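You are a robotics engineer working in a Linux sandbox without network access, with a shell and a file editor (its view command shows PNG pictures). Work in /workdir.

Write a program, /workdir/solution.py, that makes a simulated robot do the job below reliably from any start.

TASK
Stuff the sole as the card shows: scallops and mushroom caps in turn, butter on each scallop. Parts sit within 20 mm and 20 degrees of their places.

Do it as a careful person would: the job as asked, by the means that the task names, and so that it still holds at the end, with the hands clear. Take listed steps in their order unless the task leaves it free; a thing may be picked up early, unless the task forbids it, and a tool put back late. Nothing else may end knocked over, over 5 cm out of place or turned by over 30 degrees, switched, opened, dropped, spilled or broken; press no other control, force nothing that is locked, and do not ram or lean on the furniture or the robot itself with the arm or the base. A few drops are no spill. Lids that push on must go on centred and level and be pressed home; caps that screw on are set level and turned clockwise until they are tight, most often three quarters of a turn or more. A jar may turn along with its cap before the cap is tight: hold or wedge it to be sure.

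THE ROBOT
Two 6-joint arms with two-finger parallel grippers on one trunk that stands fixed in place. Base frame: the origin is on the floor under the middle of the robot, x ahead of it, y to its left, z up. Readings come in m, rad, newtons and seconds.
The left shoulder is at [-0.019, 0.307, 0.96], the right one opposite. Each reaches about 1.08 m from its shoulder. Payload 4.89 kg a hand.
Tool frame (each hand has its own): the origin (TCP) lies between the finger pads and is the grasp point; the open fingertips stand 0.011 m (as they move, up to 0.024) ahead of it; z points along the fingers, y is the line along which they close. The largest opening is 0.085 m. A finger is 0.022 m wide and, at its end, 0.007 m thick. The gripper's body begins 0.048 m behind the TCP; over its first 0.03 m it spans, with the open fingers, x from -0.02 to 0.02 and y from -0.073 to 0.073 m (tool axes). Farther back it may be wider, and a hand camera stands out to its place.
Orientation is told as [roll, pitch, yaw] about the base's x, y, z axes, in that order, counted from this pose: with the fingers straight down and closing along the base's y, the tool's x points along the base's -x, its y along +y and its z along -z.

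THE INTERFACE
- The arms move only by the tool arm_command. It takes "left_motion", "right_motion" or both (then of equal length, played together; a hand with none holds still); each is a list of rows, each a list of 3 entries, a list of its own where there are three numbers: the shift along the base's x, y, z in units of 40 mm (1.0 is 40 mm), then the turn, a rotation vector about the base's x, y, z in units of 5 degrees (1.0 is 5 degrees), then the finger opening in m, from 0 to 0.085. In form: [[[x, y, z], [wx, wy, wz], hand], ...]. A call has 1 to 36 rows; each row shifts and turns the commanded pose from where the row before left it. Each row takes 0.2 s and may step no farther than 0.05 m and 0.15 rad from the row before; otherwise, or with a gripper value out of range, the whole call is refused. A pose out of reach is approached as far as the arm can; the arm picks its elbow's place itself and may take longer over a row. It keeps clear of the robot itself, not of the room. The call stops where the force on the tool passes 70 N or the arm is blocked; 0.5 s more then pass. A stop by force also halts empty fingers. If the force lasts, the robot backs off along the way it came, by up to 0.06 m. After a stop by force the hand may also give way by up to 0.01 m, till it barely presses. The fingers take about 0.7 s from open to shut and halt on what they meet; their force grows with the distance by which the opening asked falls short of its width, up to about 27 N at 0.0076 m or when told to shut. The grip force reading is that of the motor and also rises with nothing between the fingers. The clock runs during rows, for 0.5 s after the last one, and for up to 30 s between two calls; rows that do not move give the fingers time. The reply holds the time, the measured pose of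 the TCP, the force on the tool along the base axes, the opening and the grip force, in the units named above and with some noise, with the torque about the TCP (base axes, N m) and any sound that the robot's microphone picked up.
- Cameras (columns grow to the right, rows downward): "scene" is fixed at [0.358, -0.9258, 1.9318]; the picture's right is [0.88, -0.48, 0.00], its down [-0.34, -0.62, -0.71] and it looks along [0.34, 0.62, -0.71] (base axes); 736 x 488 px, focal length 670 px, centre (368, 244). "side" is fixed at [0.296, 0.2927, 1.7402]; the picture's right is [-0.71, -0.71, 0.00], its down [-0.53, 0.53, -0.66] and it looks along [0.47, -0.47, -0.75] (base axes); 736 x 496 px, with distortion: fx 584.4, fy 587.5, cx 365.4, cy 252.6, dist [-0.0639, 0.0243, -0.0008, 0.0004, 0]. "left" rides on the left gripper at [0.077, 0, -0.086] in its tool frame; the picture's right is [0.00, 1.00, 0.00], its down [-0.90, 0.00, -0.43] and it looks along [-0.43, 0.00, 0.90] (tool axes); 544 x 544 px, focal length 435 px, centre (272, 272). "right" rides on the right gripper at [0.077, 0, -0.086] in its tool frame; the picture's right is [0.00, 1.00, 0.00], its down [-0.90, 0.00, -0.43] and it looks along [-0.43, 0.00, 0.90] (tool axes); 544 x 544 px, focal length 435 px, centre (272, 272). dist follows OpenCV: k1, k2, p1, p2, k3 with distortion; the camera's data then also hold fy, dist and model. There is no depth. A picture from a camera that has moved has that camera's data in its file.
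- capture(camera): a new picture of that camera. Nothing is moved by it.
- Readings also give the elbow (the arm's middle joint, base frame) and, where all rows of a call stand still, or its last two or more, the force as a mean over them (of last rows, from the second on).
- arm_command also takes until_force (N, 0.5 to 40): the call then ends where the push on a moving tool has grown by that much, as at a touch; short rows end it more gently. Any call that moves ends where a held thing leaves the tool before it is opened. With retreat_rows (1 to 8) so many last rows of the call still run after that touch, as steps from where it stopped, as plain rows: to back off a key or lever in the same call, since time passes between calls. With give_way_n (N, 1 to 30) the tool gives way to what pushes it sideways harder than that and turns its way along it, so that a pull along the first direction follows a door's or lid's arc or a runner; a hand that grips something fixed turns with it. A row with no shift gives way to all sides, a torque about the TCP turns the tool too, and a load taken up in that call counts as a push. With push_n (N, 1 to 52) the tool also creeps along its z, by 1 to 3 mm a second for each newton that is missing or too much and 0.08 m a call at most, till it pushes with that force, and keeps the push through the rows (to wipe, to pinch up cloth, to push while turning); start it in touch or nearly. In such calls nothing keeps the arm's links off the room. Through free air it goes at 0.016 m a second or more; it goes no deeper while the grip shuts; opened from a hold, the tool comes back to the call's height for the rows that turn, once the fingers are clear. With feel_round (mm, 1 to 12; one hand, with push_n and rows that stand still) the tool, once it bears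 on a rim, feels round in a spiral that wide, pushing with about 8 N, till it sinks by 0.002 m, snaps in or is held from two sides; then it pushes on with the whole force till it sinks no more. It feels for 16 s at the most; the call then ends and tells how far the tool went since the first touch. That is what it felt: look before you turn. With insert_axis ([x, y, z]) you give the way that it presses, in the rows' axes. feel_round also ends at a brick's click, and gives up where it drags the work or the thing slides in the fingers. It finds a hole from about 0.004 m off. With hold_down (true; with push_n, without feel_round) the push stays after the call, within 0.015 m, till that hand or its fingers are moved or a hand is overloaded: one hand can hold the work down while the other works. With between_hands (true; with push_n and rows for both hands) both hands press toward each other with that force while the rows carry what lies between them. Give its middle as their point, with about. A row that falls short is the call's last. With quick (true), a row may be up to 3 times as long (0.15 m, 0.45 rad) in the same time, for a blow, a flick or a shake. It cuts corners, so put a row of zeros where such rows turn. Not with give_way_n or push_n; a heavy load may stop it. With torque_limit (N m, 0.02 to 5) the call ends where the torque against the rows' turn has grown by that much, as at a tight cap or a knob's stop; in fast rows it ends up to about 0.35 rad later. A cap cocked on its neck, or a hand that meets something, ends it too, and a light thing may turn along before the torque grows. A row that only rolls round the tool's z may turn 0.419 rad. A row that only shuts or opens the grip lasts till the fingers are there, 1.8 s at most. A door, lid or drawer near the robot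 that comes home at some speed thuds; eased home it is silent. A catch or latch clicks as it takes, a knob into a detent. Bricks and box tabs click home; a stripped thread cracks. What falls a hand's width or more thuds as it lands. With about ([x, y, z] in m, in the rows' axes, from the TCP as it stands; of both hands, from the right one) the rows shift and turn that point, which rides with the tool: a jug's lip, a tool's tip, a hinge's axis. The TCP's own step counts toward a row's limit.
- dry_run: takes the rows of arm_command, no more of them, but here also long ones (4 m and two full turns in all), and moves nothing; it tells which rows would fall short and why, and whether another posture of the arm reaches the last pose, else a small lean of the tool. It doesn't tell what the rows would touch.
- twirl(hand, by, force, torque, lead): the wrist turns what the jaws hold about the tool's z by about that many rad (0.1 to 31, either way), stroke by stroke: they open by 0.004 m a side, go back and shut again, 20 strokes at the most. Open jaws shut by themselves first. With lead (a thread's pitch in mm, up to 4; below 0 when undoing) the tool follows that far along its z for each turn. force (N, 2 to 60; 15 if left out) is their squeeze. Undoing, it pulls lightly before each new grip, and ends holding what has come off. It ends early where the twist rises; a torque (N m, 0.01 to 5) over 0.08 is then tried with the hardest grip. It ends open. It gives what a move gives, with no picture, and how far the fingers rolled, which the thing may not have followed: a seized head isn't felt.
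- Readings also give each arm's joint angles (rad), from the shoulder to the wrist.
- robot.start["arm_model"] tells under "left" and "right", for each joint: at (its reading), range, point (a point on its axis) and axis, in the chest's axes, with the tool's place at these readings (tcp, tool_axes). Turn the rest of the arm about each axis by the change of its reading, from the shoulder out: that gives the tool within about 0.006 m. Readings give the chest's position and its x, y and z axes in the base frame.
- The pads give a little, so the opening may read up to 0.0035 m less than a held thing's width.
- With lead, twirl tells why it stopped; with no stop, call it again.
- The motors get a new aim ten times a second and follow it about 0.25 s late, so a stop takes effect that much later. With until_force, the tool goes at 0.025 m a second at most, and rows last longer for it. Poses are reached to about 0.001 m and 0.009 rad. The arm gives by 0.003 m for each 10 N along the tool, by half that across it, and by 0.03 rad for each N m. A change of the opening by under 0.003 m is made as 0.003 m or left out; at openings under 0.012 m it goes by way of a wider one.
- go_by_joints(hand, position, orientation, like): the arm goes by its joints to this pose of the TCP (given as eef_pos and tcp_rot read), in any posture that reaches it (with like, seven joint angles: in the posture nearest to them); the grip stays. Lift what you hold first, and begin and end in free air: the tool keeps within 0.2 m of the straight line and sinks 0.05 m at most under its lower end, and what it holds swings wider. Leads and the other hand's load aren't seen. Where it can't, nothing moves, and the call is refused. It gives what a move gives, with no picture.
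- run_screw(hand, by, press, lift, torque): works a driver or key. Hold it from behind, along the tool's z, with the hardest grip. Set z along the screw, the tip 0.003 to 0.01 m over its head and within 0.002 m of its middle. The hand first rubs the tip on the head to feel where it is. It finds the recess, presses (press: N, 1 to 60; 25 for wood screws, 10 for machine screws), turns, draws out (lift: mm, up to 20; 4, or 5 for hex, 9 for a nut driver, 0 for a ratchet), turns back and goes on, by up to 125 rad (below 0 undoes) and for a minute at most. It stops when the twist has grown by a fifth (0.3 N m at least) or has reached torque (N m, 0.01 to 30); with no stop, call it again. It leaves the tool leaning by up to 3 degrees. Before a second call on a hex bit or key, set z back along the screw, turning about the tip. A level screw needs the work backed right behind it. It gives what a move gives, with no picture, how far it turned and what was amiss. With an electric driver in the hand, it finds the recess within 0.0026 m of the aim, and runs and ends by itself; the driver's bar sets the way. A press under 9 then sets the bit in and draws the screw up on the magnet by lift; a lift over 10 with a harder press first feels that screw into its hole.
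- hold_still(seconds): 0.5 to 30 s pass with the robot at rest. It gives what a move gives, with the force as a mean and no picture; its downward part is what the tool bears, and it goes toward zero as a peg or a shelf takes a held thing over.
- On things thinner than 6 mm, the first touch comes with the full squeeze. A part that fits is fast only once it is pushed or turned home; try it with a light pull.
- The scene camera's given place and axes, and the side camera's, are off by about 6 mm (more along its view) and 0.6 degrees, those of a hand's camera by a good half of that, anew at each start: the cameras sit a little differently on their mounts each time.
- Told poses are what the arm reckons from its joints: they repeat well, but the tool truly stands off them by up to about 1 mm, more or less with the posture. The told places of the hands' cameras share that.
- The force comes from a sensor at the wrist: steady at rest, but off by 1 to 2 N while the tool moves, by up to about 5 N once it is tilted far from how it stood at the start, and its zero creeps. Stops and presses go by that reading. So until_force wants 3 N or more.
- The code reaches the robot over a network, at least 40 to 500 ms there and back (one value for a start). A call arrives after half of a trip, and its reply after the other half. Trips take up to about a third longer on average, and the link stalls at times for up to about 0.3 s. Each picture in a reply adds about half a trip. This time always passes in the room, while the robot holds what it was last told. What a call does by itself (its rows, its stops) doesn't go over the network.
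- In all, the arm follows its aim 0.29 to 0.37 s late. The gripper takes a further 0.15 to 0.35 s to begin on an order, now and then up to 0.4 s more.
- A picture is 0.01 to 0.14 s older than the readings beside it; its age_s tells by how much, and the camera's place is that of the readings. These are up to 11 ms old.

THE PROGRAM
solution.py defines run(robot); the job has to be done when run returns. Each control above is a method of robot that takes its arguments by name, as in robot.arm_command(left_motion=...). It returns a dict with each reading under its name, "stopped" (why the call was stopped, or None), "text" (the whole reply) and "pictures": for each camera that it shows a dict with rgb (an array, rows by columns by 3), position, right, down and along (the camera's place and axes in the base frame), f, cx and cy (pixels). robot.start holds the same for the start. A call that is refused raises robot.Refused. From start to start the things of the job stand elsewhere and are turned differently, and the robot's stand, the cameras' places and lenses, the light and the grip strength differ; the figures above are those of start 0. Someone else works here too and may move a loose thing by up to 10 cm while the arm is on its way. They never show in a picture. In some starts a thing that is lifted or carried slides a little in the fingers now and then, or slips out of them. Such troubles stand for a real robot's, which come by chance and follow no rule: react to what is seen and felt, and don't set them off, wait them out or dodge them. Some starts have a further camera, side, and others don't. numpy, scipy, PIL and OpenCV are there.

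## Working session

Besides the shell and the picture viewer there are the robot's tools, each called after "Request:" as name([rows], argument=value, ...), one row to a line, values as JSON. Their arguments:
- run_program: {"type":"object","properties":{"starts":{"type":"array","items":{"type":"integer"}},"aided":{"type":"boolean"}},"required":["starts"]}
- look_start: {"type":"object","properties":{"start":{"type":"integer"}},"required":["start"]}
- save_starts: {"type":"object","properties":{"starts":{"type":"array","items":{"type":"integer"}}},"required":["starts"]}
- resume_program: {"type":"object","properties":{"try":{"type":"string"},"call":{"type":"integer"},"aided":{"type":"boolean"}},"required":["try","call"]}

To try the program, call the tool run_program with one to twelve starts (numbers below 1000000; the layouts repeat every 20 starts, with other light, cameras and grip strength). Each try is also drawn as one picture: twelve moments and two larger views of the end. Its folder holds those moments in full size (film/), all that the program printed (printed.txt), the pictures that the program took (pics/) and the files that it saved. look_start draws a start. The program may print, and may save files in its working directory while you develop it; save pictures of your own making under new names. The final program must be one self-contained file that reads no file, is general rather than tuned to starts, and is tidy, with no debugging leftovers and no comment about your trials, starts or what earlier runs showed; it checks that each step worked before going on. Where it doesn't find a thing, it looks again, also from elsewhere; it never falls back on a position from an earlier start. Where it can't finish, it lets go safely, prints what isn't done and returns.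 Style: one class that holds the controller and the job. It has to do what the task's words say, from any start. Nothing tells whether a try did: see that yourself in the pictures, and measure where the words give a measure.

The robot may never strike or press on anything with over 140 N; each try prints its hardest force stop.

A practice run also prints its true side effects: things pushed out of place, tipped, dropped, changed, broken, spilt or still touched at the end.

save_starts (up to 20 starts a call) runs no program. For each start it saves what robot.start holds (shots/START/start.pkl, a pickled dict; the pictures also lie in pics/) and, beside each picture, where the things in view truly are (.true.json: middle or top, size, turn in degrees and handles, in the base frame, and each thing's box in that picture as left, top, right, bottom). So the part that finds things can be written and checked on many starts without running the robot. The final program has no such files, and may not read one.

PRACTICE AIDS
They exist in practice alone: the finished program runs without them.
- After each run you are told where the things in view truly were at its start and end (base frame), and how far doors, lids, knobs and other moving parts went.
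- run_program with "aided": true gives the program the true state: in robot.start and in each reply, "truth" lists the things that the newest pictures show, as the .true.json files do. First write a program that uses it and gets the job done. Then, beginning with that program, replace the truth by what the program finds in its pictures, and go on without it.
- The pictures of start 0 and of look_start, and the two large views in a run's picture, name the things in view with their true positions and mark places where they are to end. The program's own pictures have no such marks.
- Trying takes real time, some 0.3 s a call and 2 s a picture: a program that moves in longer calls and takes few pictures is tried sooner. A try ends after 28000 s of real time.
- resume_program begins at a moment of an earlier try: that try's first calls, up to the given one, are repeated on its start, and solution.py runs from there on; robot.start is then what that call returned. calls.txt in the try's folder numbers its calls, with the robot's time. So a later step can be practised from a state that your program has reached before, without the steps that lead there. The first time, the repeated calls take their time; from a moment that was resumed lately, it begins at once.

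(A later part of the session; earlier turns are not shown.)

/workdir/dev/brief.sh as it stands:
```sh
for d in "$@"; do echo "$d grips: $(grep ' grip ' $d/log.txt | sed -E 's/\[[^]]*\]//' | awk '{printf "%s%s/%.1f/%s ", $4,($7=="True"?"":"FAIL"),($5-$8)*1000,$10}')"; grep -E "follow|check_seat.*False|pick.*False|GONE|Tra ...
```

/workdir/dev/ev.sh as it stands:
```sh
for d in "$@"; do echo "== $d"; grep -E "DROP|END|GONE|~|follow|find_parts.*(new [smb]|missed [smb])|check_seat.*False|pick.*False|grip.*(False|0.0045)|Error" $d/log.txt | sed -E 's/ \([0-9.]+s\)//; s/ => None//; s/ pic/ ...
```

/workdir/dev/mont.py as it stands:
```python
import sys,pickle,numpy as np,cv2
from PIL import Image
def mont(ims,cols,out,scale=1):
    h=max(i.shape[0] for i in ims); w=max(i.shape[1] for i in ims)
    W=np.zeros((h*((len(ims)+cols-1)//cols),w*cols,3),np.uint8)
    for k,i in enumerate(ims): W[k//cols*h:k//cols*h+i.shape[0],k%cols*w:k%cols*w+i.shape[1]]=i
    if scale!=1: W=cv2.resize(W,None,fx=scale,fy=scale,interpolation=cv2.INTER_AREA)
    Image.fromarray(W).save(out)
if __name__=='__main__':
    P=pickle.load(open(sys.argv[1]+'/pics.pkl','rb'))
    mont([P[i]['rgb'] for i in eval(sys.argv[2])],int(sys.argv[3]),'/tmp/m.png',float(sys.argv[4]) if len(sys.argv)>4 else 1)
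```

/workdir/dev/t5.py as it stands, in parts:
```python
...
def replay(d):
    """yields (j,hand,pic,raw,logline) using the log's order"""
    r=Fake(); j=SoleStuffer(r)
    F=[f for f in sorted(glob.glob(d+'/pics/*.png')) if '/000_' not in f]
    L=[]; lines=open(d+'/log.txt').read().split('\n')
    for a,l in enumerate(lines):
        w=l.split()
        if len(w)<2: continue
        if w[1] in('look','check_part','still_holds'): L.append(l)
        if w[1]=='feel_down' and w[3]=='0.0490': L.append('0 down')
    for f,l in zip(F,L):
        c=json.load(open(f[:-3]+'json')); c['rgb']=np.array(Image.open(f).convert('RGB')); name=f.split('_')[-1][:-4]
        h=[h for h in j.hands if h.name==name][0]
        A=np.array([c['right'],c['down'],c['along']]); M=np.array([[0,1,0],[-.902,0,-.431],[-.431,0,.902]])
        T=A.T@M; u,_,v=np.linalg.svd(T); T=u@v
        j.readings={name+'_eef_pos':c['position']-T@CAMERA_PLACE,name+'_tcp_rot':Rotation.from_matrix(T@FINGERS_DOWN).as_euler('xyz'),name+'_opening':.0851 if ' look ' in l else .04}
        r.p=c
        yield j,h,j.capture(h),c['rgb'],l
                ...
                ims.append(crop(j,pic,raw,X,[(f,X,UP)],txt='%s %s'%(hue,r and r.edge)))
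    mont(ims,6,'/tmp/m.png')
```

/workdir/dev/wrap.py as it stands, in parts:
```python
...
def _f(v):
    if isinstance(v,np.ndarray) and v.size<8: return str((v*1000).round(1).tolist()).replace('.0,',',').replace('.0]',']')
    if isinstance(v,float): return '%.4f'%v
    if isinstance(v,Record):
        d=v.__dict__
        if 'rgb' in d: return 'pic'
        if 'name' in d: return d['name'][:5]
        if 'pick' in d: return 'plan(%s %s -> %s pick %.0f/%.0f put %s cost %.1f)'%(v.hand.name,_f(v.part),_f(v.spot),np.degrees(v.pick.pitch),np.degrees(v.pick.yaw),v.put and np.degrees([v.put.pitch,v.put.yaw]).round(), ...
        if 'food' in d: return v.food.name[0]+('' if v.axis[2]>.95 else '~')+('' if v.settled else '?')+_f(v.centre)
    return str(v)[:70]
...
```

```bash
cd /workdir; bash dev/ev.sh runs/016_*; bash dev/brief.sh runs/016_* | grep grips; grep ' grip ' runs/016_start243/log.txt | head -2; ls runs/016_start243
```

```text
== runs/016_start236
DROP scallop at [712,-322,960]
73 find_parts => [namespace(food=namespace(name='scallop',count=3,width=0.034,height 8 new s[706,-351,891] missed 
DROP scallop at [768,-41,991]
123 find_parts => [namespace(food=namespace(name='scallop',count=3,width=0.034,height 8 new s?[761,-71,921] missed 
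DROP mushroom cap at [664,-384,958]
308 find_parts => [namespace(food=namespace(name='mushroom cap',count=2,width=0.034,h 8 new m[660,-413,880] missed 
END s[663,106,922]/1 m[690,81,923]/3 s[721,59,924]/1 m[751,32,924]/0 s[779,8,924]/1 b[723,57,942]/1 b[779,9,942]/1 b[665,104,940]/1
== runs/016_start243
165 check_part left m[657,-281,880] GONE Tb[704,-281,881]/0
165k plan(left m[657,-281,880] -> [688,231,911] pick -8/-30 put [ -8. -40.] cost 17.3) => False 
173 find_parts => [namespace(food=namespace(name='mushroom cap',count=2,width=0.034,h 8 new m[645,-219,884] missed 
DROP mushroom cap at [651,-141,961]
222 find_parts => [namespace(food=namespace(name='mushroom cap',count=2,width=0.034,h 8 new m?[651,-171,879] missed 
DROP scallop at [659,256,994]
362 find_parts => [namespace(food=namespace(name='scallop',count=3,width=0.034,height 7 new  missed s[635,279,921]/173
366 find_parts => [namespace(food=namespace(name='scallop',count=3,width=0.034,height 7 new  missed s[635,279,921]/173
371 find_parts => [namespace(food=namespace(name='scallop',count=3,width=0.034,height 7 new  missed s[635,279,921]/173
375 find_parts => [namespace(food=namespace(name='scallop',count=3,width=0.034,height 8 new s?[635,280,920] missed 
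DROP butter round at [739,-235,963]
569 find_parts => [namespace(food=namespace(name='butter round',count=3,width=0.024,h 8 new b[749,-265,888] missed 
END s[721,208,924]/1 m[749,178,924]/1 s[779,155,924]/2 m[684,227,923]/3 s[656,253,923]/171 b[723,210,942]/1 b[781,156,942]/2 b[659,260,940]/9
== runs/016_start265
DROP scallop at [794,-29,976]
299 find_parts => [namespace(food=namespace(name='scallop',count=3,width=0.034,height 8 new s?[799,-60,887] missed 
DROP mushroom cap at [791,61,984]
440 find_parts => [namespace(food=namespace(name='mushroom cap',count=2,width=0.034,h 8 new m?[788,47,919] missed 
DROP scallop at [792,60,985]
594 find_parts => [namespace(food=namespace(name='scallop',count=3,width=0.034,height 8 new s?[790,45,916] missed 
END s[808,207,922]/4 m[838,181,923]/3 s[868,155,924]/2 m[899,130,924]/1 s[929,105,924]/1 b[869,155,942]/2 b[929,103,942]/1 b[807,205,940]/4
runs/016_start236 grips: s/0.9/2.0 s/0.7/3.5 s?/-1.8/1.7 s?/0.2/1.7 m/0.7/1.4 m/0.7/0.8 s/0.7/1.4 m/0.7/0.9 s/0.9/1.6 b/0.9/1.3 b/0.7/0.5 b/0.9/0.9 
runs/016_start243 grips: s/0.7/1.6 m/0.7/0.9 s/0.9/2.7 m/0.7/0.6 m?/1.9/0.8 s/0.7/1.0 s?/-0.8/0.8 b/0.9/1.3 b/0.9/1.0 b/0.9/0.5 b/0.7/1.5 
runs/016_start265 grips: s/0.9/2.1 s/0.9/1.6 m/0.9/1.1 m/1.1/1.1 s/0.9/1.1 s?/0.7/1.9 m/0.7/0.8 m?/1.1/0.8 s/0.9/1.2 s?/1.1/2.0 b/0.9/1.2 b/0.9/1.3 b/0.9/0.8 b/0.7/0.9 b/0.7/0.9 b/0.9/1.4 
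38 grip left s[655.6, -219, 885] 0.0340 => True 0.0333 0.0341 1.6 (0.0s)
81 grip left m[607.4, -280.8, 885.3] 0.0340 => True 0.0333 0.0341 0.9 (0.0s)
calls.txt
film
film.png
log.txt
pics
printed.txt
solution.py
```

View /workdir/runs/016_start243/film.png

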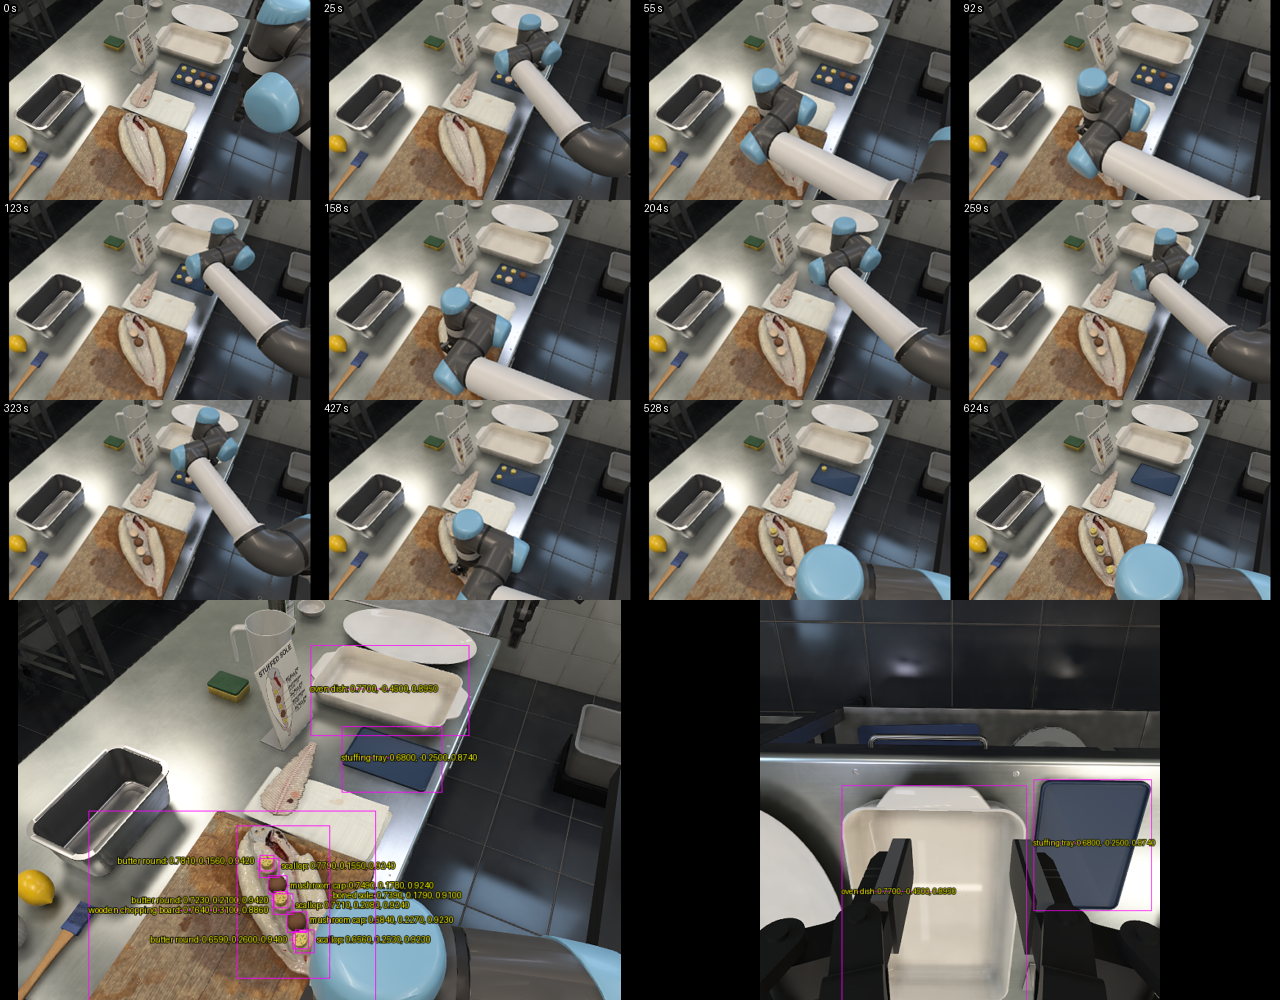

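```bash
cd /workdir/dev; sed -i "s/^    if isinstance(v,float): return/    if isinstance(v,list): return 'n%d'%len(v)\n    if isinstance(v,float): return/" wrap.py; cat sol.py wrap.py > ../solution.py; cp sol.py sol_v2.py
cat > score.py <<'EOF'
import sys,re,numpy as np
OFF=[(.05,.05),(.05,.2),(0,0),(0,.15),(.05,.15),(.15,.1),(-.05,.05),(.05,.15),(.05,.2),(0,0),(0,.05),(0,.1),(.05,0),(0,.05),(.15,.15),(.1,.05),(0,0),(.1,.05),(.1,.05),(.15,.05)]
PL=np.array([(40,-20),(10,5),(-19,30),(-48.5,55),(-78,80)])
u=np.array([.762,-.647]); v=np.array([.647,.762])
for d in sys.argv[1:]:
    n=int(d.split('start')[1]); L=open(d+'/log.txt').read().split('\n'); e=[l for l in L if l.startswith('END')][0]
    P=PL+np.array([738,29])+np.array(OFF[n%20])*1000; out=[]
    for k,c,t in re.findall(r'([smb])(\[.*?\])/(\d+)',e):
        c=np.array(eval(c)); i=np.linalg.norm(P-c[:2],axis=1).argmin(); m=c[:2]-P[i]
        out.append((k=='b',i,'%s%d %+.0f%+.0f/%s'%(k,i+1,m@u,m@v,t)))
    print(n,' '.join(o[2] for o in sorted(out)))
EOF
python score.py ../runs/016_*
```

```text
236 s1 +1-0/1 m2 +4+0/0 s3 +2+1/1 m4 +2-2/3 s5 +4-0/1 b1 +1+1/1 b3 +4+1/1 b5 +7-1/1
243 s1 +3-2/2 m2 +5-4/1 s3 +2+1/1 m4 +0-9/3 s5 +1-7/171 b1 +4-0/2 b3 +2+3/1 b5 -1+0/9
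265 s1 +3-2/1 m2 +3-2/1 s3 +2-4/2 m4 +1-3/3 s5 -0-3/4 b1 +5-4/1 b3 +3-3/2 b5 +0-5/4
```

Request:
run_program(starts=[300,321,344,367,388,410,431,453], aided=true)

```text
start 300: the program ran to its end; ended at 437 s after 196 calls; force stops 0; side effects: none; picture: runs/017_start300/film.png
truly, at the start (base frame, m): scallop middle [0.664, -0.324, 0.884], turned -88.0 degrees; mushroom cap middle [0.666, -0.386, 0.884], turned -88.0 degrees; scallop middle [0.712, -0.322, 0.884], turned -88.0 degrees; mushroom cap middle [0.714, -0.384, 0.884], turned -88.0 degrees; scallop middle [0.76, -0.321, 0.884], turned -88.0 degrees; butter round middle [0.762, -0.383, 0.881], turned -88.0 degrees; butter round middle [0.808, -0.32, 0.881], turned -88.0 degrees; butter round middle [0.81, -0.382, 0.881], turned -88.0 degrees; stuffing tray middle [0.737, -0.353, 0.874], turned -88.0 degrees; oven dish middle [0.82, -0.55, 0.895], turned 0.0 degrees; boned sole middle [0.788, 0.078, 0.91]
truly, at the end (base frame, m): scallop middle [0.714, 0.155, 0.922], turned -128.0 degrees; mushroom cap middle [0.741, 0.131, 0.923], turned -129.0 degrees; scallop middle [0.771, 0.107, 0.924], turned -108.0 degrees; mushroom cap middle [0.801, 0.082, 0.924], turned -106.0 degrees; scallop middle [0.83, 0.057, 0.924], turned -99.0 degrees; butter round middle [0.715, 0.154, 0.94], turned -118.0 degrees; butter round middle [0.834, 0.056, 0.942], turned -57.0 degrees; butter round middle [0.773, 0.105, 0.942], turned -68.0 degrees; stuffing tray middle [0.737, -0.353, 0.874], turned -88.0 degrees; oven dish middle [0.82, -0.55, 0.895], turned 0.0 degrees
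truly, parts that move: cloth drawer slides from 0 (shut) to 380 (open) mm: 0 at the start, 0 to 0 on the way, 0 at the end; wrapping drawer slides from 0 (shut) to 380 (open) mm: 0 at the start, 0 to 0 on the way, 0 at the end
The sole is stuffed as the card shows.

start 321: the program ran to its end; ended at 478 s after 244 calls; force stops 0; side effects: none; picture: runs/017_start321/film.png
truly, at the start (base frame, m): scallop middle [0.671, -0.157, 0.884], turned -95.0 degrees; mushroom cap middle [0.666, -0.219, 0.884], turned -95.0 degrees; scallop middle [0.719, -0.161, 0.884], turned -95.0 degrees; mushroom cap middle [0.714, -0.223, 0.884], turned -95.0 degrees; scallop middle [0.767, -0.165, 0.884], turned -95.0 degrees; butter round middle [0.762, -0.227, 0.881], turned -95.0 degrees; butter round middle [0.815, -0.169, 0.881], turned -95.0 degrees; butter round middle [0.81, -0.231, 0.881], turned -95.0 degrees; boned sole middle [0.788, 0.229, 0.91]; wooden chopping board middle [0.814, 0.36, 0.886], turned -87.0 degrees; white kitchen towel middle [0.817, 0.021, 0.874], its own corners [[0.67, -0.041, 0.876], [0.67, 0.084, 0.873], [0.68, 0.085, 0.88], [0.677, -0.036, 0.877]], 18% lying open; stuffing tray middle [0.741, -0.194, 0.874], turned -95.0 degrees; cloth drawer middle [0.791, 0.2, 0.73], slid to 0.0 (shut 0.0, open 0.38); oven dish middle [0.82, -0.4, 0.895], turned 0.0 degrees
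truly, at the end (base frame, m): scallop middle [0.77, 0.255, 0.924], turned -135.0 degrees; mushroom cap middle [0.798, 0.23, 0.924], turned -134.0 degrees; scallop middle [0.828, 0.207, 0.924], turned -136.0 degrees; mushroom cap middle [0.737, 0.278, 0.923], turned -119.0 degrees; scallop middle [0.709, 0.306, 0.922], turned -123.0 degrees; butter round middle [0.767, 0.256, 0.942], turned -115.0 degrees; butter round middle [0.826, 0.208, 0.942], turned -116.0 degrees; butter round middle [0.708, 0.307, 0.94], turned -175.0 degrees; oven dish middle [0.82, -0.4, 0.895], turned 0.0 degrees; wooden chopping board middle [0.814, 0.36, 0.886], turned -87.0 degrees; boned sole middle [0.788, 0.228, 0.91]; stuffing tray middle [0.741, -0.194, 0.874], turned -95.0 degrees
truly, parts that move: cloth drawer slides from 0 (shut) to 380 (open) mm: 0 at the start, 0 to 0 on the way, 0 at the end; wrapping drawer slides from 0 (shut) to 380 (open) mm: 0 at the start, 0 to 0 on the way, 0 at the end
The sole is stuffed as the card shows.

start 344: the program ran to its end; ended at 554 s after 244 calls; force stops 0; side effects: none; picture: runs/017_start344/film.png
truly, at the start (base frame, m): scallop middle [0.663, -0.222, 0.884], turned -86.0 degrees; mushroom cap middle [0.668, -0.283, 0.884], turned -86.0 degrees; scallop middle [0.711, -0.218, 0.884], turned -86.0 degrees; mushroom cap middle [0.716, -0.28, 0.884], turned -86.0 degrees; scallop middle [0.759, -0.214, 0.884], turned -86.0 degrees; butter round middle [0.763, -0.276, 0.881], turned -86.0 degrees; butter round middle [0.807, -0.211, 0.881], turned -86.0 degrees; butter round middle [0.811, -0.273, 0.881], turned -86.0 degrees; stuffing tray middle [0.737, -0.247, 0.874], turned -86.0 degrees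; boned sole middle [0.788, 0.178, 0.91]
truly, at the end (base frame, m): scallop middle [0.827, 0.154, 0.924], turned -125.0 degrees; mushroom cap middle [0.796, 0.18, 0.924], turned -115.0 degrees; scallop middle [0.768, 0.205, 0.924], turned -122.0 degrees; mushroom cap middle [0.738, 0.233, 0.923], turned -126.0 degrees; scallop middle [0.712, 0.254, 0.922], turned -87.0 degrees; butter round middle [0.712, 0.256, 0.94], turned -63.0 degrees; butter round middle [0.828, 0.154, 0.942], turned -162.0 degrees; butter round middle [0.769, 0.209, 0.942], turned -42.0 degrees; stuffing tray middle [0.737, -0.247, 0.874], turned -86.0 degrees; oven dish middle [0.82, -0.45, 0.895], turned 0.0 degrees; wooden chopping board middle [0.814, 0.309, 0.886], turned -87.0 degrees; boned sole middle [0.788, 0.177, 0.91]
truly, parts that move: cloth drawer slides from 0 (shut) to 380 (open) mm: 0 at the start, 0 to 0 on the way, 0 at the end; wrapping drawer slides from 0 (shut) to 380 (open) mm: 0 at the start, 0 to 0 on the way, 0 at the end
No grip on the mushroom cap; looking again.
The sole is stuffed as the card shows.

start 367: the program ran to its end; ended at 538 s after 240 calls; force stops 0; side effects: none; picture: runs/017_start367/film.png
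truly, at the start (base frame, m): scallop middle [0.66, -0.222, 0.884], turned -88.0 degrees; mushroom cap middle [0.662, -0.284, 0.884], turned -88.0 degrees; scallop middle [0.708, -0.22, 0.884], turned -88.0 degrees; mushroom cap middle [0.71, -0.282, 0.884], turned -88.0 degrees; scallop middle [0.756, -0.218, 0.884], turned -88.0 degrees; butter round middle [0.758, -0.279, 0.881], turned -88.0 degrees; butter round middle [0.804, -0.216, 0.881], turned -88.0 degrees; butter round middle [0.806, -0.277, 0.881], turned -88.0 degrees; stuffing tray middle [0.733, -0.25, 0.874], turned -88.0 degrees
truly, at the end (base frame, m): scallop middle [0.827, 0.154, 0.924], turned -127.0 degrees; mushroom cap middle [0.797, 0.177, 0.924], turned -115.0 degrees; scallop middle [0.768, 0.204, 0.924], turned -126.0 degrees; mushroom cap middle [0.739, 0.23, 0.923], turned -97.0 degrees; scallop middle [0.712, 0.256, 0.922], turned -119.0 degrees; butter round middle [0.713, 0.256, 0.94], turned -57.0 degrees; butter round middle [0.826, 0.154, 0.942], turned -167.0 degrees; butter round middle [0.772, 0.203, 0.942], turned -56.0 degrees; stuffing tray middle [0.733, -0.25, 0.874], turned -88.0 degrees; oven dish middle [0.82, -0.45, 0.895], turned 0.0 degrees; wooden chopping board middle [0.814, 0.309, 0.886], turned -87.0 degrees; boned sole middle [0.788, 0.177, 0.91]
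truly, parts that move: cloth drawer slides from 0 (shut) to 380 (open) mm: 0 at the start, 0 to 0 on the way, 0 at the end; wrapping drawer slides from 0 (shut) to 380 (open) mm: 0 at the start, 0 to 0 on the way, 0 at the end
The place on the sole looks different; looking at the whole again.
The sole is stuffed as the card shows.

start 388: the program ran to its end; ended at 658 s after 286 calls; force stops 0; side effects: none; picture: runs/017_start388/film.png
truly, at the start (base frame, m): scallop middle [0.664, -0.158, 0.884], turned -92.0 degrees; mushroom cap middle [0.662, -0.22, 0.884], turned -92.0 degrees; scallop middle [0.712, -0.16, 0.884], turned -92.0 degrees; mushroom cap middle [0.71, -0.222, 0.884], turned -92.0 degrees; scallop middle [0.76, -0.161, 0.884], turned -92.0 degrees; butter round middle [0.758, -0.223, 0.881], turned -92.0 degrees; butter round middle [0.808, -0.163, 0.881], turned -92.0 degrees; butter round middle [0.806, -0.225, 0.881], turned -92.0 degrees; stuffing tray middle [0.735, -0.191, 0.874], turned -92.0 degrees; boned sole middle [0.789, 0.228, 0.91]; wooden chopping board middle [0.815, 0.359, 0.886], turned -87.0 degrees; oven dish middle [0.82, -0.4, 0.895], turned 0.0 degrees; white kitchen towel middle [0.817, 0.02, 0.874], its own corners [[0.67, -0.042, 0.876], [0.67, 0.083, 0.873], [0.68, 0.085, 0.88], [0.677, -0.036, 0.877]], 18% lying open
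truly, at the end (base frame, m): scallop middle [0.77, 0.252, 0.924], turned -132.0 degrees; mushroom cap middle [0.797, 0.225, 0.924], turned -132.0 degrees; scallop middle [0.827, 0.2, 0.924], turned -132.0 degrees; mushroom cap middle [0.742, 0.276, 0.923], turned -130.0 degrees; scallop middle [0.709, 0.3, 0.922], turned -132.0 degrees; butter round middle [0.773, 0.251, 0.942], turned -121.0 degrees; butter round middle [0.829, 0.198, 0.942], turned -122.0 degrees; butter round middle [0.712, 0.298, 0.94], turned -173.0 degrees; wooden chopping board middle [0.815, 0.359, 0.886], turned -87.0 degrees; oven dish middle [0.82, -0.4, 0.895], turned 0.0 degrees; boned sole middle [0.788, 0.227, 0.91]; stuffing tray middle [0.735, -0.191, 0.874], turned -92.0 degrees
truly, parts that move: cloth drawer slides from 0 (shut) to 380 (open) mm: 0 at the start, 0 to 0 on the way, 0 at the end; wrapping drawer slides from 0 (shut) to 380 (open) mm: 0 at the start, 0 to 0 on the way, 0 at the end
A scallop is not where it was; looking for it.
The sole is stuffed as the card shows.

start 410: the program ran to its end; ended at 401 s after 194 calls; force stops 0; side effects: none; picture: runs/017_start410/film.png
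truly, at the start (base frame, m): scallop middle [0.619, -0.311, 0.884], turned -92.0 degrees; mushroom cap middle [0.617, -0.373, 0.884], turned -92.0 degrees; scallop middle [0.667, -0.312, 0.884], turned -92.0 degrees; mushroom cap middle [0.665, -0.374, 0.884], turned -92.0 degrees; scallop middle [0.714, -0.314, 0.884], turned -92.0 degrees; butter round middle [0.713, -0.376, 0.881], turned -92.0 degrees; butter round middle [0.762, -0.315, 0.881], turned -92.0 degrees; butter round middle [0.761, -0.377, 0.881], turned -92.0 degrees; oven dish middle [0.77, -0.55, 0.895], turned 0.0 degrees; stuffing tray middle [0.69, -0.344, 0.874], turned -92.0 degrees; boned sole middle [0.738, 0.078, 0.91]; white kitchen towel middle [0.767, -0.13, 0.874], its own corners [[0.62, -0.192, 0.876], [0.62, -0.067, 0.873], [0.63, -0.065, 0.88], [0.627, -0.186, 0.877]], 18% lying open; wooden chopping board middle [0.764, 0.209, 0.886], turned -87.0 degrees; wrapping drawer middle [0.741, -0.57, 0.73], slid to 0.0 (shut 0.0, open 0.38)
truly, at the end (base frame, m): scallop middle [0.66, 0.158, 0.922], turned -132.0 degrees; mushroom cap middle [0.691, 0.131, 0.923], turned -132.0 degrees; scallop middle [0.72, 0.108, 0.924], turned -132.0 degrees; mushroom cap middle [0.75, 0.083, 0.924], turned -131.0 degrees; scallop middle [0.778, 0.058, 0.924], turned -132.0 degrees; butter round middle [0.722, 0.109, 0.942], turned -132.0 degrees; butter round middle [0.78, 0.057, 0.942], turned -132.0 degrees; butter round middle [0.659, 0.158, 0.94], turned -133.0 degrees; stuffing tray middle [0.69, -0.344, 0.874], turned -92.0 degrees; oven dish middle [0.77, -0.55, 0.895], turned 0.0 degrees; wooden chopping board middle [0.764, 0.209, 0.886], turned -87.0 degrees
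truly, parts that move: wrapping drawer slides from 0 (shut) to 380 (open) mm: 0 at the start, 0 to 0 on the way, 0 at the end; cloth drawer slides from 0 (shut) to 380 (open) mm: 0 at the start, 0 to 0 on the way, 0 at the end
The sole is stuffed as the card shows.

start 431: the program ran to its end; ended at 444 s after 193 calls; force stops 0; side effects: none; picture: runs/017_start431/film.png
truly, at the start (base frame, m): scallop middle [0.608, -0.269, 0.884], turned -90.0 degrees; mushroom cap middle [0.608, -0.331, 0.884], turned -90.0 degrees; scallop middle [0.656, -0.269, 0.884], turned -90.0 degrees; mushroom cap middle [0.656, -0.331, 0.884], turned -90.0 degrees; scallop middle [0.704, -0.269, 0.884], turned -90.0 degrees; butter round middle [0.704, -0.331, 0.881], turned -90.0 degrees; butter round middle [0.752, -0.269, 0.881], turned -90.0 degrees; butter round middle [0.752, -0.331, 0.881], turned -90.0 degrees; stuffing tray middle [0.68, -0.3, 0.874], turned -90.0 degrees; oven dish middle [0.77, -0.5, 0.895], turned 0.0 degrees; boned sole middle [0.738, 0.129, 0.91]; white kitchen towel middle [0.767, -0.079, 0.874], its own corners [[0.62, -0.141, 0.876], [0.62, -0.016, 0.873], [0.63, -0.015, 0.88], [0.627, -0.136, 0.877]], 18% lying open; wooden chopping board middle [0.764, 0.26, 0.886], turned -87.0 degrees
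truly, at the end (base frame, m): scallop middle [0.773, 0.106, 0.924], turned -131.0 degrees; mushroom cap middle [0.688, 0.182, 0.923], turned -130.0 degrees; scallop middle [0.66, 0.209, 0.922], turned -129.0 degrees; mushroom cap middle [0.746, 0.13, 0.924], turned -120.0 degrees; scallop middle [0.717, 0.156, 0.924], turned -129.0 degrees; butter round middle [0.72, 0.155, 0.942], turned -110.0 degrees; butter round middle [0.778, 0.106, 0.942], turned -110.0 degrees; butter round middle [0.661, 0.207, 0.94], turned -119.0 degrees; stuffing tray middle [0.68, -0.3, 0.874], turned -90.0 degrees; oven dish middle [0.77, -0.5, 0.895], turned 0.0 degrees; wooden chopping board middle [0.764, 0.26, 0.886], turned -87.0 degrees
truly, parts that move: cloth drawer slides from 0 (shut) to 380 (open) mm: 0 at the start, 0 to 0 on the way, 0 at the end; wrapping drawer slides from 0 (shut) to 380 (open) mm: 0 at the start, 0 to 0 on the way, 0 at the end
The sole is stuffed as the card shows.

start 453: the program ran to its end; ended at 514 s after 235 calls; force stops 0; side effects: none; picture: runs/017_start453/film.png
truly, at the start (base frame, m): scallop middle [0.608, -0.319, 0.884], turned -90.0 degrees; mushroom cap middle [0.608, -0.381, 0.884], turned -90.0 degrees; scallop middle [0.656, -0.319, 0.884], turned -90.0 degrees; mushroom cap middle [0.656, -0.381, 0.884], turned -90.0 degrees; scallop middle [0.704, -0.319, 0.884], turned -90.0 degrees; butter round middle [0.704, -0.381, 0.881], turned -90.0 degrees; butter round middle [0.752, -0.319, 0.881], turned -90.0 degrees; butter round middle [0.752, -0.381, 0.881], turned -90.0 degrees; stuffing tray middle [0.68, -0.35, 0.874], turned -90.0 degrees; oven dish middle [0.77, -0.55, 0.895],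 turned 0.0 degrees; white kitchen towel middle [0.767, -0.129, 0.874], its own corners [[0.62, -0.191, 0.876], [0.62, -0.066, 0.873], [0.63, -0.065, 0.88], [0.627, -0.186, 0.877]], 18% lying open
truly, at the end (base frame, m): scallop middle [0.663, 0.156, 0.922], turned -130.0 degrees; mushroom cap middle [0.691, 0.131, 0.923], turned -131.0 degrees; scallop middle [0.721, 0.105, 0.924], turned -130.0 degrees; mushroom cap middle [0.75, 0.08, 0.924], turned -129.0 degrees; scallop middle [0.78, 0.056, 0.924], turned -130.0 degrees; butter round middle [0.723, 0.107, 0.942], turned -130.0 degrees; butter round middle [0.782, 0.055, 0.942], turned -130.0 degrees; butter round middle [0.665, 0.157, 0.94], turned -131.0 degrees; stuffing tray middle [0.68, -0.35, 0.874], turned -90.0 degrees; oven dish middle [0.77, -0.55, 0.895], turned 0.0 degrees; wooden chopping board middle [0.764, 0.21, 0.886], turned -87.0 degrees
truly, parts that move: cloth drawer slides from 0 (shut) to 380 (open) mm: 0 at the start, 0 to 0 on the way, 0 at the end; wrapping drawer slides from 0 (shut) to 380 (open) mm: 0 at the start, 0 to 0 on the way, 0 at the end
A scallop is not where it was; looking for it.
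The sole is stuffed as the card shows.
```

```bash
cd /workdir; python dev/score.py runs/017_*; bash dev/ev.sh runs/017_* | grep -v ^END; bash dev/brief.sh runs/017_* | grep grips
```

```text
300 s1 +3-0/1 m2 +4+0/0 s3 +3-0/1 m4 +3-1/3 s5 +6-0/1 b1 +7+2/1 b3 +6-0/1 b5 +7-1/1
321 s1 +1-2/1 m2 +3-3/1 s3 +3-2/1 m4 +2-6/3 s5 +1-3/4 b1 -1-2/1 b3 +0-4/1 b5 -0-3/4
344 s1 +2-4/2 m2 +1-4/1 s3 +2-4/2 m4 -0-2/3 s5 +5-3/1 b1 +3-4/2 b3 +0+0/2 b5 +3-1/1
367 s1 +2-4/2 m2 +4-6/1 s3 +2-4/2 m4 +2-3/3 s5 +3-1/1 b1 +2-5/2 b3 +6-3/2 b5 +4-0/1
388 s1 +5-8/2 m2 +5-8/2 s3 +5-5/1 m4 +7-4/3 s5 +5-8/4 b1 +8-8/2 b3 +8-4/1 b5 +9-7/4
410 s1 +1-1/1 m2 +2+1/1 s3 +1-0/1 m4 +3-1/3 s5 +1-1/4 b1 +3-0/1 b3 +2+2/1 b5 -0-1/4
431 s1 -2-6/2 m2 +1-4/1 s3 +0-4/2 m4 +0-2/3 s5 +0+0/3 b1 +2-2/2 b3 +3-2/2 b5 +2-1/3
453 s1 +3-1/1 m2 +4-2/1 s3 +4-2/1 m4 +3-1/3 s5 +4-0/1 b1 +6-0/1 b3 +4+1/1 b5 +5+2/1
== runs/017_start300
== runs/017_start321
== runs/017_start344
224 find_parts => n16 8 new m[697,-227,887] missed 
224k plan(left m[713,-279,883] -> [738,231,913] pick -16/-30 put [-16. -40.] cost 18.4) => False 
== runs/017_start367
422 check_seat butte 3 => False 
== runs/017_start388
25 find_parts => n49 8 new b[805,-163,884] missed 
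325 check_part left s?[757,-162,887] GONE Ts[717,-190,884]/0
325k plan(left s?[757,-162,887] -> [710,302,914] pick -8/0 put [ -8. -40.] cost 15.4) => False 
334 find_parts => n14 8 new s[713,-190,889] missed 
== runs/017_start410
== runs/017_start431
== runs/017_start453
68 check_part right s[777,56,923] GONE Ts[779,56,924]/1
77 find_parts => n7 7 new  missed s[779,56,924]/1
80 find_parts => n14 7 new  missed s[779,56,924]/1
84 find_parts => n8 7 new  missed s[779,56,924]/1
103 find_parts => n12 7 new  missed s[779,56,924]/1
runs/017_start300 grips: s/0.7/1.8 m/0.7/1.0 s/0.9/2.0 m/0.7/1.0 s/0.9/2.1 b/0.9/1.6 b/1.1/1.2 b/0.7/0.5 
runs/017_start321 grips: s/1.1/1.9 m/0.7/1.0 s/0.9/1.7 m/0.9/0.7 s?/0.9/1.9 b/0.9/0.4 b/0.9/1.0 b/0.7/1.3 b/0.9/0.6 
runs/017_start344 grips: s/0.7/1.0 m/1.9/1.5 s/0.9/1.6 m/1.1/0.7 s/0.7/1.6 b/0.7/0.5 b/0.9/1.4 b/0.9/1.8 b/0.7/0.8 
runs/017_start367 grips: s/0.7/2.0 m/1.1/0.5 s/0.9/1.6 m/0.7/0.7 s/1.1/1.4 b/0.9/1.2 b/0.7/0.8 b/0.7/0.5 b/0.7/0.4 
runs/017_start388 grips: s?/0.7/1.1 m/0.7/0.7 s/0.9/1.5 m?/0.9/1.1 s/0.7/1.2 b/0.9/1.4 b?/1.1/1.2 b/0.7/0.5 b/0.7/1.3 
runs/017_start410 grips: s/0.9/1.9 m/0.9/1.4 s/0.7/1.4 m/0.9/1.4 s/0.7/0.7 b/0.9/1.3 b/0.7/1.1 b/0.7/0.7 
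runs/017_start431 grips: s/0.7/1.0 m/0.7/0.9 s/0.9/2.9 m/0.9/1.0 s/0.7/1.4 b/0.7/0.5 b/0.7/1.2 b/1.1/1.2 
runs/017_start453 grips: s/0.9/1.7 m/0.9/1.6 s/0.7/1.3 m/0.7/1.1 s/0.9/1.9 b/0.9/1.0 b/0.7/0.8 b/0.9/1.3 
```

```bash
cd /workdir; sed -n 1,45p runs/017_start453/log.txt | cut -c1-170; echo; grep -n -B6 -A8 "check_seat.*False" runs/017_start367/log.txt | cut -c1-170; echo; grep -n -B7 -A3 "pick.*False" runs/017_start344/log.txt | cut -c1-170; grep -B4 -A8 "grip.*0.0321" runs/017_start344/log.txt | cut -c1-170; echo; head -12 runs/017_start388/log.txt | cut -c1-250
```

```text
6 look (0.76, -0.3) => pic  (0.1s)
6 find_sole pic => False None (0.4s)
6 find_parts pic => n121 8 new s[703.4, -318.1, 891.8] s[656.4, -318, 892.2] s[609.1, -318, 891.7] m[608.3, -379.9, 883.9] m[656.1, -380.1, 883.4] b[751.4, -318.1, 888.7]
14 look (0.76, 0.13) => pic  (0.1s)
14 find_sole pic => True [719.7, 108.7, 912.4, -705.1] (0.4s)
14 find_parts pic => n0 8 new  missed  (0.0s)
16 look [719.7, 108.7] None => pic  (0.1s)
16 find_sole pic => True [719.4, 108.3, 913.6, -707.2] (0.4s)
16 find_parts pic => n0 8 new  missed  (0.0s)
22 check_part right s[703.4, -318.1, 891.8] => None s[703.2, -317.9, 885.2]/0 Ts[704, -319, 884]/0 (0.7s)
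28 feel_down right 0.0280 0.0025 => False [703.2, -317.9, 923.7] (0.0s)
37 feel_down right 0.0330 => True [703.2, -317.9, 895.8] (0.0s)
46 grip right s[702.8, -318, 884.4] 0.0340 => True 0.0331 0.0337 1.7 (0.0s)
46 pick plan(right s[703.4, -318.1, 891.8] -> [776.2, 55.9, 913.6] pick 0/0 put [  0. -40.] cost 12.7) => True  (0.8s)
49 still_holds right => pic [0, 0, 15.5] 1.3 (0.0s)
55 still_holds right => pic [0, 0, 15.5] 1.6 (0.0s)
55 check_seat pic scall 1 => True  (0.0s)
58 feel_down right 0.0120 0.0025 => False [776.2, 55.8, 952.7] (0.0s)
64 feel_down right 0.0250 => True [776.2, 55.8, 938.9] (0.0s)
68 check_part right s[777.2, 56.4, 923.4] => None GONE Ts[779, 56, 924]/1 (0.7s)
77 look [777.2, 56.4] => pic  (0.1s)
77 find_parts pic => n7 7 new  missed s[779, 56, 924]/1 (1.9s)
80 look (0.76, 0.13) => pic  (0.1s)
80 find_parts pic => n14 7 new  missed s[779, 56, 924]/1 (2.6s)
84 look (0.9, 0.1) => pic  (0.1s)
84 find_parts pic => n8 7 new  missed s[779, 56, 924]/1 (2.6s)
94 look (0.76, -0.1) => pic  (0.1s)
94 find_parts pic => n19 7 new  missed  (3.0s)
103 look (0.62, 0.1) => pic  (0.1s)
103 find_parts pic => n12 7 new  missed s[779, 56, 924]/1 (2.5s)
113 look (0.9, -0.15) => pic  (0.1s)
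113 find_parts pic => n0 7 new  missed  (1.9s)
117 look (0.62, -0.15) => pic  (0.1s)
117 find_parts pic => n48 7 new  missed  (3.6s)
127 look (0.9, 0.35) => pic  (0.1s)
127 find_parts pic => n0 7 new  missed  (1.6s)
131 look (0.62, 0.35) => pic  (0.1s)
131 find_parts pic => n0 7 new  missed  (2.1s)
135 look (0.76, 0.4) => pic  (0.1s)
135 find_parts pic => n0 7 new  missed  (1.4s)
142 look (0.76, -0.3) => pic  (0.1s)
142 find_parts pic => n44 7 new  missed  (3.6s)
147 look (0.9, -0.4) => pic  (0.1s)
147 find_parts pic => n0 7 new  missed  (1.3s)
151 look (0.62, -0.4) => pic  (0.1s)

87-397 feel_down right 0.0280 0.0025 => False [799.5, -276.9, 926.1] (0.0s)
88-406 feel_down right 0.0330 => True [799.5, -276.9, 899.8] (0.0s)
89-410 grip right b[804.2, -276.8, 883] 0.0240 => True 0.0233 0.0235 0.5 (0.0s)
90-410 pick plan(right b[805.5, -278, 884.9] -> [767.6, 204, 934.9] pick -16/0 put [-16.  30.] cost 18.9) => True  (0.8s)
91-414 still_holds right => pic [0, -0, 22.5] 1.1 (0.0s)
92-422 still_holds right => pic [0, -0, 22.5] 0.3 (0.0s)
93:422 check_seat pic butte 3 => False  (0.0s)
94-426 look [769.7, 208.1] right => pic  (0.0s)
95-426 find_sole pic => False [769.7, 208.1, 912.4, -707.2] (0.3s)
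96-428 look [769.7, 208.1] right => pic  (0.0s)
97-428 find_sole pic => False [769.7, 208.1, 912.4, -707.2] (0.3s)
98-435 look (0.76, -0.3) right => pic  (0.0s)
99-435 find_sole pic => False [769.7, 208.1, 912.4, -707.2] (0.3s)
100-442 look (0.76, 0.13) right => pic  (0.0s)
101-442 find_sole pic => False [769.7, 208.1, 912.4, -707.2] (0.3s)

41-188 feel_down left 0.0250 => True [764, 209.9, 938.1] (0.0s)
42-193 check_part left s[766.6, 206.7, 921.8] => None s[769.5, 206.1, 921.8]/0 Ts[768, 207, 924]/1 (0.7s)
43-198 check_part left m[713.9, -279.6, 883.4] => None m[715.5, -279.3, 884.5]/0 Tm[716, -280, 884]/0 (0.7s)
44-204 feel_down left 0.0280 0.0025 => False [710.3, -276.2, 924.2] (0.0s)
45-212 feel_down left 0.0330 => True [710.3, -276.2, 898.3] (0.0s)
46-224 look [715.5, -279.3] => pic  (0.1s)
47-224 find_parts pic => n16 8 new m[697, -227.5, 887.6] missed  (0.2s)
48:224 pick plan(left m[713.9, -279.6, 883.4] -> [738.7, 231.5, 913.2] pick -16/-30 put [-16. -40.] cost 18.4) => False  (1.1s)
49-233 check_part left m[697, -227.5, 887.6] => None m[699.2, -226.7, 884.6]/0 Tm[699, -227, 884]/0 (0.8s)
50-239 feel_down left 0.0280 0.0025 => False [696.2, -226.7, 923.9] (0.0s)
51-247 feel_down left 0.0330 => True [696.2, -226.7, 897.1] (0.0s)
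68 check_part left s[826, 155.3, 923.1] => None s[826.6, 156.3, 923.1]/0 Ts[827, 155, 924]/2 (0.7s)
73 check_part left m[666.3, -283.2, 883.6] => None m[667.3, -282.8, 885]/0 Tm[668, -283, 884]/0 (0.7s)
79 feel_down left 0.0280 0.0025 => False [662.8, -282, 924.5] (0.0s)
89 feel_down left 0.0330 => True [662.8, -282, 898.1] (0.0s)
116 grip left m[666.2, -283, 885.6] 0.0340 => True 0.0321 0.0324 1.5 (0.0s)
116 pick plan(left m[666.3, -283.2, 883.6] -> [797.5, 181.4, 913.2] pick -12/-10 put [-12. -40.] cost 16.6) => True  (0.8s)
120 still_holds left => pic [-2.4, 0, 16.7] 1.2 (0.0s)
127 still_holds left => pic [-2.4, 0, 16.7] 1.3 (0.0s)
127 check_seat pic mushr 2 => True  (0.0s)
131 feel_down left 0.0120 0.0025 => False [793, 185.2, 952.5] (0.0s)
135 feel_down left 0.0250 => True [793, 185.2, 939.7] (0.0s)
140 check_part left m[794.7, 181, 923.9] => None m[796.3, 180, 923.9]/0 Tm[796, 180, 924]/1 (0.7s)
145 check_part left s[708.8, -219, 891.6] => None s[710.7, -217.8, 884.8]/0 Ts[711, -218, 884]/0 (0.7s)

5 look (0.76, -0.3) => pic  (0.1s)
5 find_sole pic => False None (0.5s)
5 find_parts pic => n129 7 new s[662.9, -161, 891.3] s?[710.3, -162, 889.4] s?[757.9, -162.7, 887.4] m?[708.4, -222.2, 883.5] m[660.7, -221, 885.5] b[805.4, -224.2, 878.6] b?[757.7, -221.9, 876.5] missed  (4.5s)
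17 look (0.76, 0.13) => pic  (0.1s)
17 find_sole pic => True [771.1, 252.4, 915.4, -705.1] (0.5s)
17 find_parts pic => n0 7 new  missed  (0.0s)
25 look (0.76, -0.1) => pic  (0.1s)
25 find_parts pic => n49 8 new b[805, -163.4, 884.4] missed  (0.3s)
33 look [771.1, 252.4] None => pic  (0.1s)
33 find_sole pic => True [771, 253.9, 914.2, -718.4] (0.4s)
33 find_parts pic => n0 8 new  missed  (0.0s)
38 check_part left s?[710.3, -162, 889.4] => None s?[712.5, -160.1, 884.6]/0 Ts[712, -160, 884]/0 (0.7s)
```

```bash
cd /workdir; sed -n 102,125p runs/017_start367/log.txt | cut -c1-150; cd dev; cat t1.py | head -30; sed -i "s/w\[3\]=='0.0490'/w[3]=='0.0280'/" t5.py
cat > t8.py <<'EOF'
from t5 import *
ims=[]
for d,ts in (('017_start453',(68,77)),('017_start367',(422,426)),('017_start388',(5,33))):
    for j,h,pic,raw,l in replay('../runs/'+d):
        if int(l.split()[0]) in ts:
            print(d,l[:40],h.name,np.round(h.colour_cast,2),np.round(h.mount*1000,1)); ims.append(cv2.resize(raw,(440,440),interpolation=cv2.INTER_AREA))
        if int(l.split()[0])>max(ts): break
mont(ims,3,'/tmp/m.png')
EOF
python t8.py
```

```text
446 look (0.76, -0.1) right => pic  (0.0s)
446 find_sole pic => False [769.7, 208.1, 912.4, -707.2] (0.4s)
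453 look (0.76, 0.4) right => pic  (0.0s)
453 find_sole pic => True [773.6, 214.7, 904, -626] (0.3s)
457 look [773.6, 214.7] right => pic  (0.0s)
457 find_sole pic => True [768.5, 204.9, 914.2, -689.7] (0.3s)
457 find_parts pic => n0 8 new  missed  (0.0s)
461 still_holds right => pic [0, -0, 22.5] 1.1 (0.0s)
464 feel_down right 0.0120 0.0025 => False [762.3, 200.9, 977.1] (0.0s)
469 feel_down right 0.0140 => False [762.3, 200.9, 963.1] (0.0s)
474 check_part right b[769.1, 201.9, 939.8] => None b[773.4, 204.2, 939.8]/0 Tb[772, 203, 942]/2 (0.7s)
479 check_part right b[758.7, -279.5, 880.4] => None b[758.6, -278.8, 881.6]/0 Tb[758, -279, 881]/0 (0.7s)
485 feel_down right 0.0280 0.0025 => False [752.2, -278.8, 925.4] (0.0s)
492 feel_down right 0.0330 => True [752.2, -278.8, 899.6] (0.0s)
497 grip right b[756.6, -278.8, 882.8] 0.0240 => True 0.0233 0.0235 0.4 (0.0s)
497 pick plan(right b[758.7, -279.5, 880.4] -> [711.4, 256.8, 932.4] pick -16/0 put [-16.  30.] cost 19.6) => True  (0.7s)
501 still_holds right => pic [0.9, 0, 22.1] 0.2 (0.0s)
510 still_holds right => pic [0.9, 0, 22.1] 0.3 (0.0s)
510 check_seat pic butte 5 => True  (0.0s)
516 feel_down right 0.0120 0.0025 => False [706.9, 253.4, 974.4] (0.0s)
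520 feel_down right 0.0140 => False [706.9, 253.4, 960.4] (0.0s)
525 check_part right b[711.5, 255.3, 939.4] => None b[713.5, 256.8, 939.4]/0 Tb[713, 256, 940]/1 (0.7s)
534 look [768.5, 204.9] None => pic  (0.1s)
534 find_sole pic => True [768.5, 204.9, 914.2, -689.7] (0.4s)
import sys,pickle,glob,time,numpy as np,cv2
import sol
from sol import *
from mont import mont
START=pickle.load(open('../shots/0/start.pkl','rb'))
FD={f.name:f for f in FOODS}
np.set_printoptions(precision=2,suppress=True,linewidth=200)
class Fake:
    start=START; Refused=ValueError
    def capture(s,camera): return {'pictures':{camera:s.p}}
def pics(d):
    r=Fake(); j=SoleStuffer(r)
    for p in pickle.load(open(d+'/pics.pkl','rb')):
        if p['cam'] not in('left','right'): continue
        r.p=p; j.readings=p['st']; h=[h for h in j.hands if h.name==p['cam']][0]
        p['T']=[t for t in p.get('truth') or [] if t['name'] in FD]
        for t in p['T']: t['X']=np.r_[t['centre'][:2],np.mean(t['foot_top_z'])]
        yield j,h,p,(lambda:j.capture(h))
if __name__=='__main__':
    S={}
    for d in sorted(glob.glob('../runs/00[789]_*')):
        for j,h,p,cap in pics(d):
            tag=p['tag'].rstrip('01234567'); pic=cap()
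            I=[int(p['tag'][-1])] if tag!=p['tag'] else range(8) if (tag,p['cam'])==('over','right') else [1,3,5,6,7] if tag=='final' else []
            for i in I:
                t=p['T'][i]; f=FD[t['name']]; X=t['X']
                u=j.project(pic,X)
                if u.min()<20 or u.max()>524 or tag in('near','lost'): continue
                ax=j.tool_axes(j.measured(h.name))
                if tag=='carry': r=j.match(pic,f,X+ax@(np.random.uniform(-1,1,3)*[.004,0,.004]),[UP],.008,plane=ax.T[::2],least=.6)
017_start453 68 check_part right s[777.2, 56.4, 923.4 right [-0.02 -0.03] [ 0.8 -2.4  7.2  0.3]
017_start453 77 look [777.2, 56.4] => pic  (0.1s) left [0.13 0.08] [ 4.3 -3.2  1.  -2.7]
017_start367 422 still_holds right => pic [0, -0, 22. right [0.01 0.01] [ 4.1 -0.6  7.1  4.6]
017_start367 426 look [769.7, 208.1] right => pic  (0 right [-0.02 -0.01] [ 4.1 -0.6  7.1  4.6]
017_start388 5 look (0.76, -0.3) => pic  (0.1s) right [-0.12 -0.09] [1.2 0.8 2.3 5. ]
017_start388 33 look [771.1, 252.4] None => pic  (0.1 left [-0.01  0.01] [ 4.2  0.6 -4.  -0.4]
```

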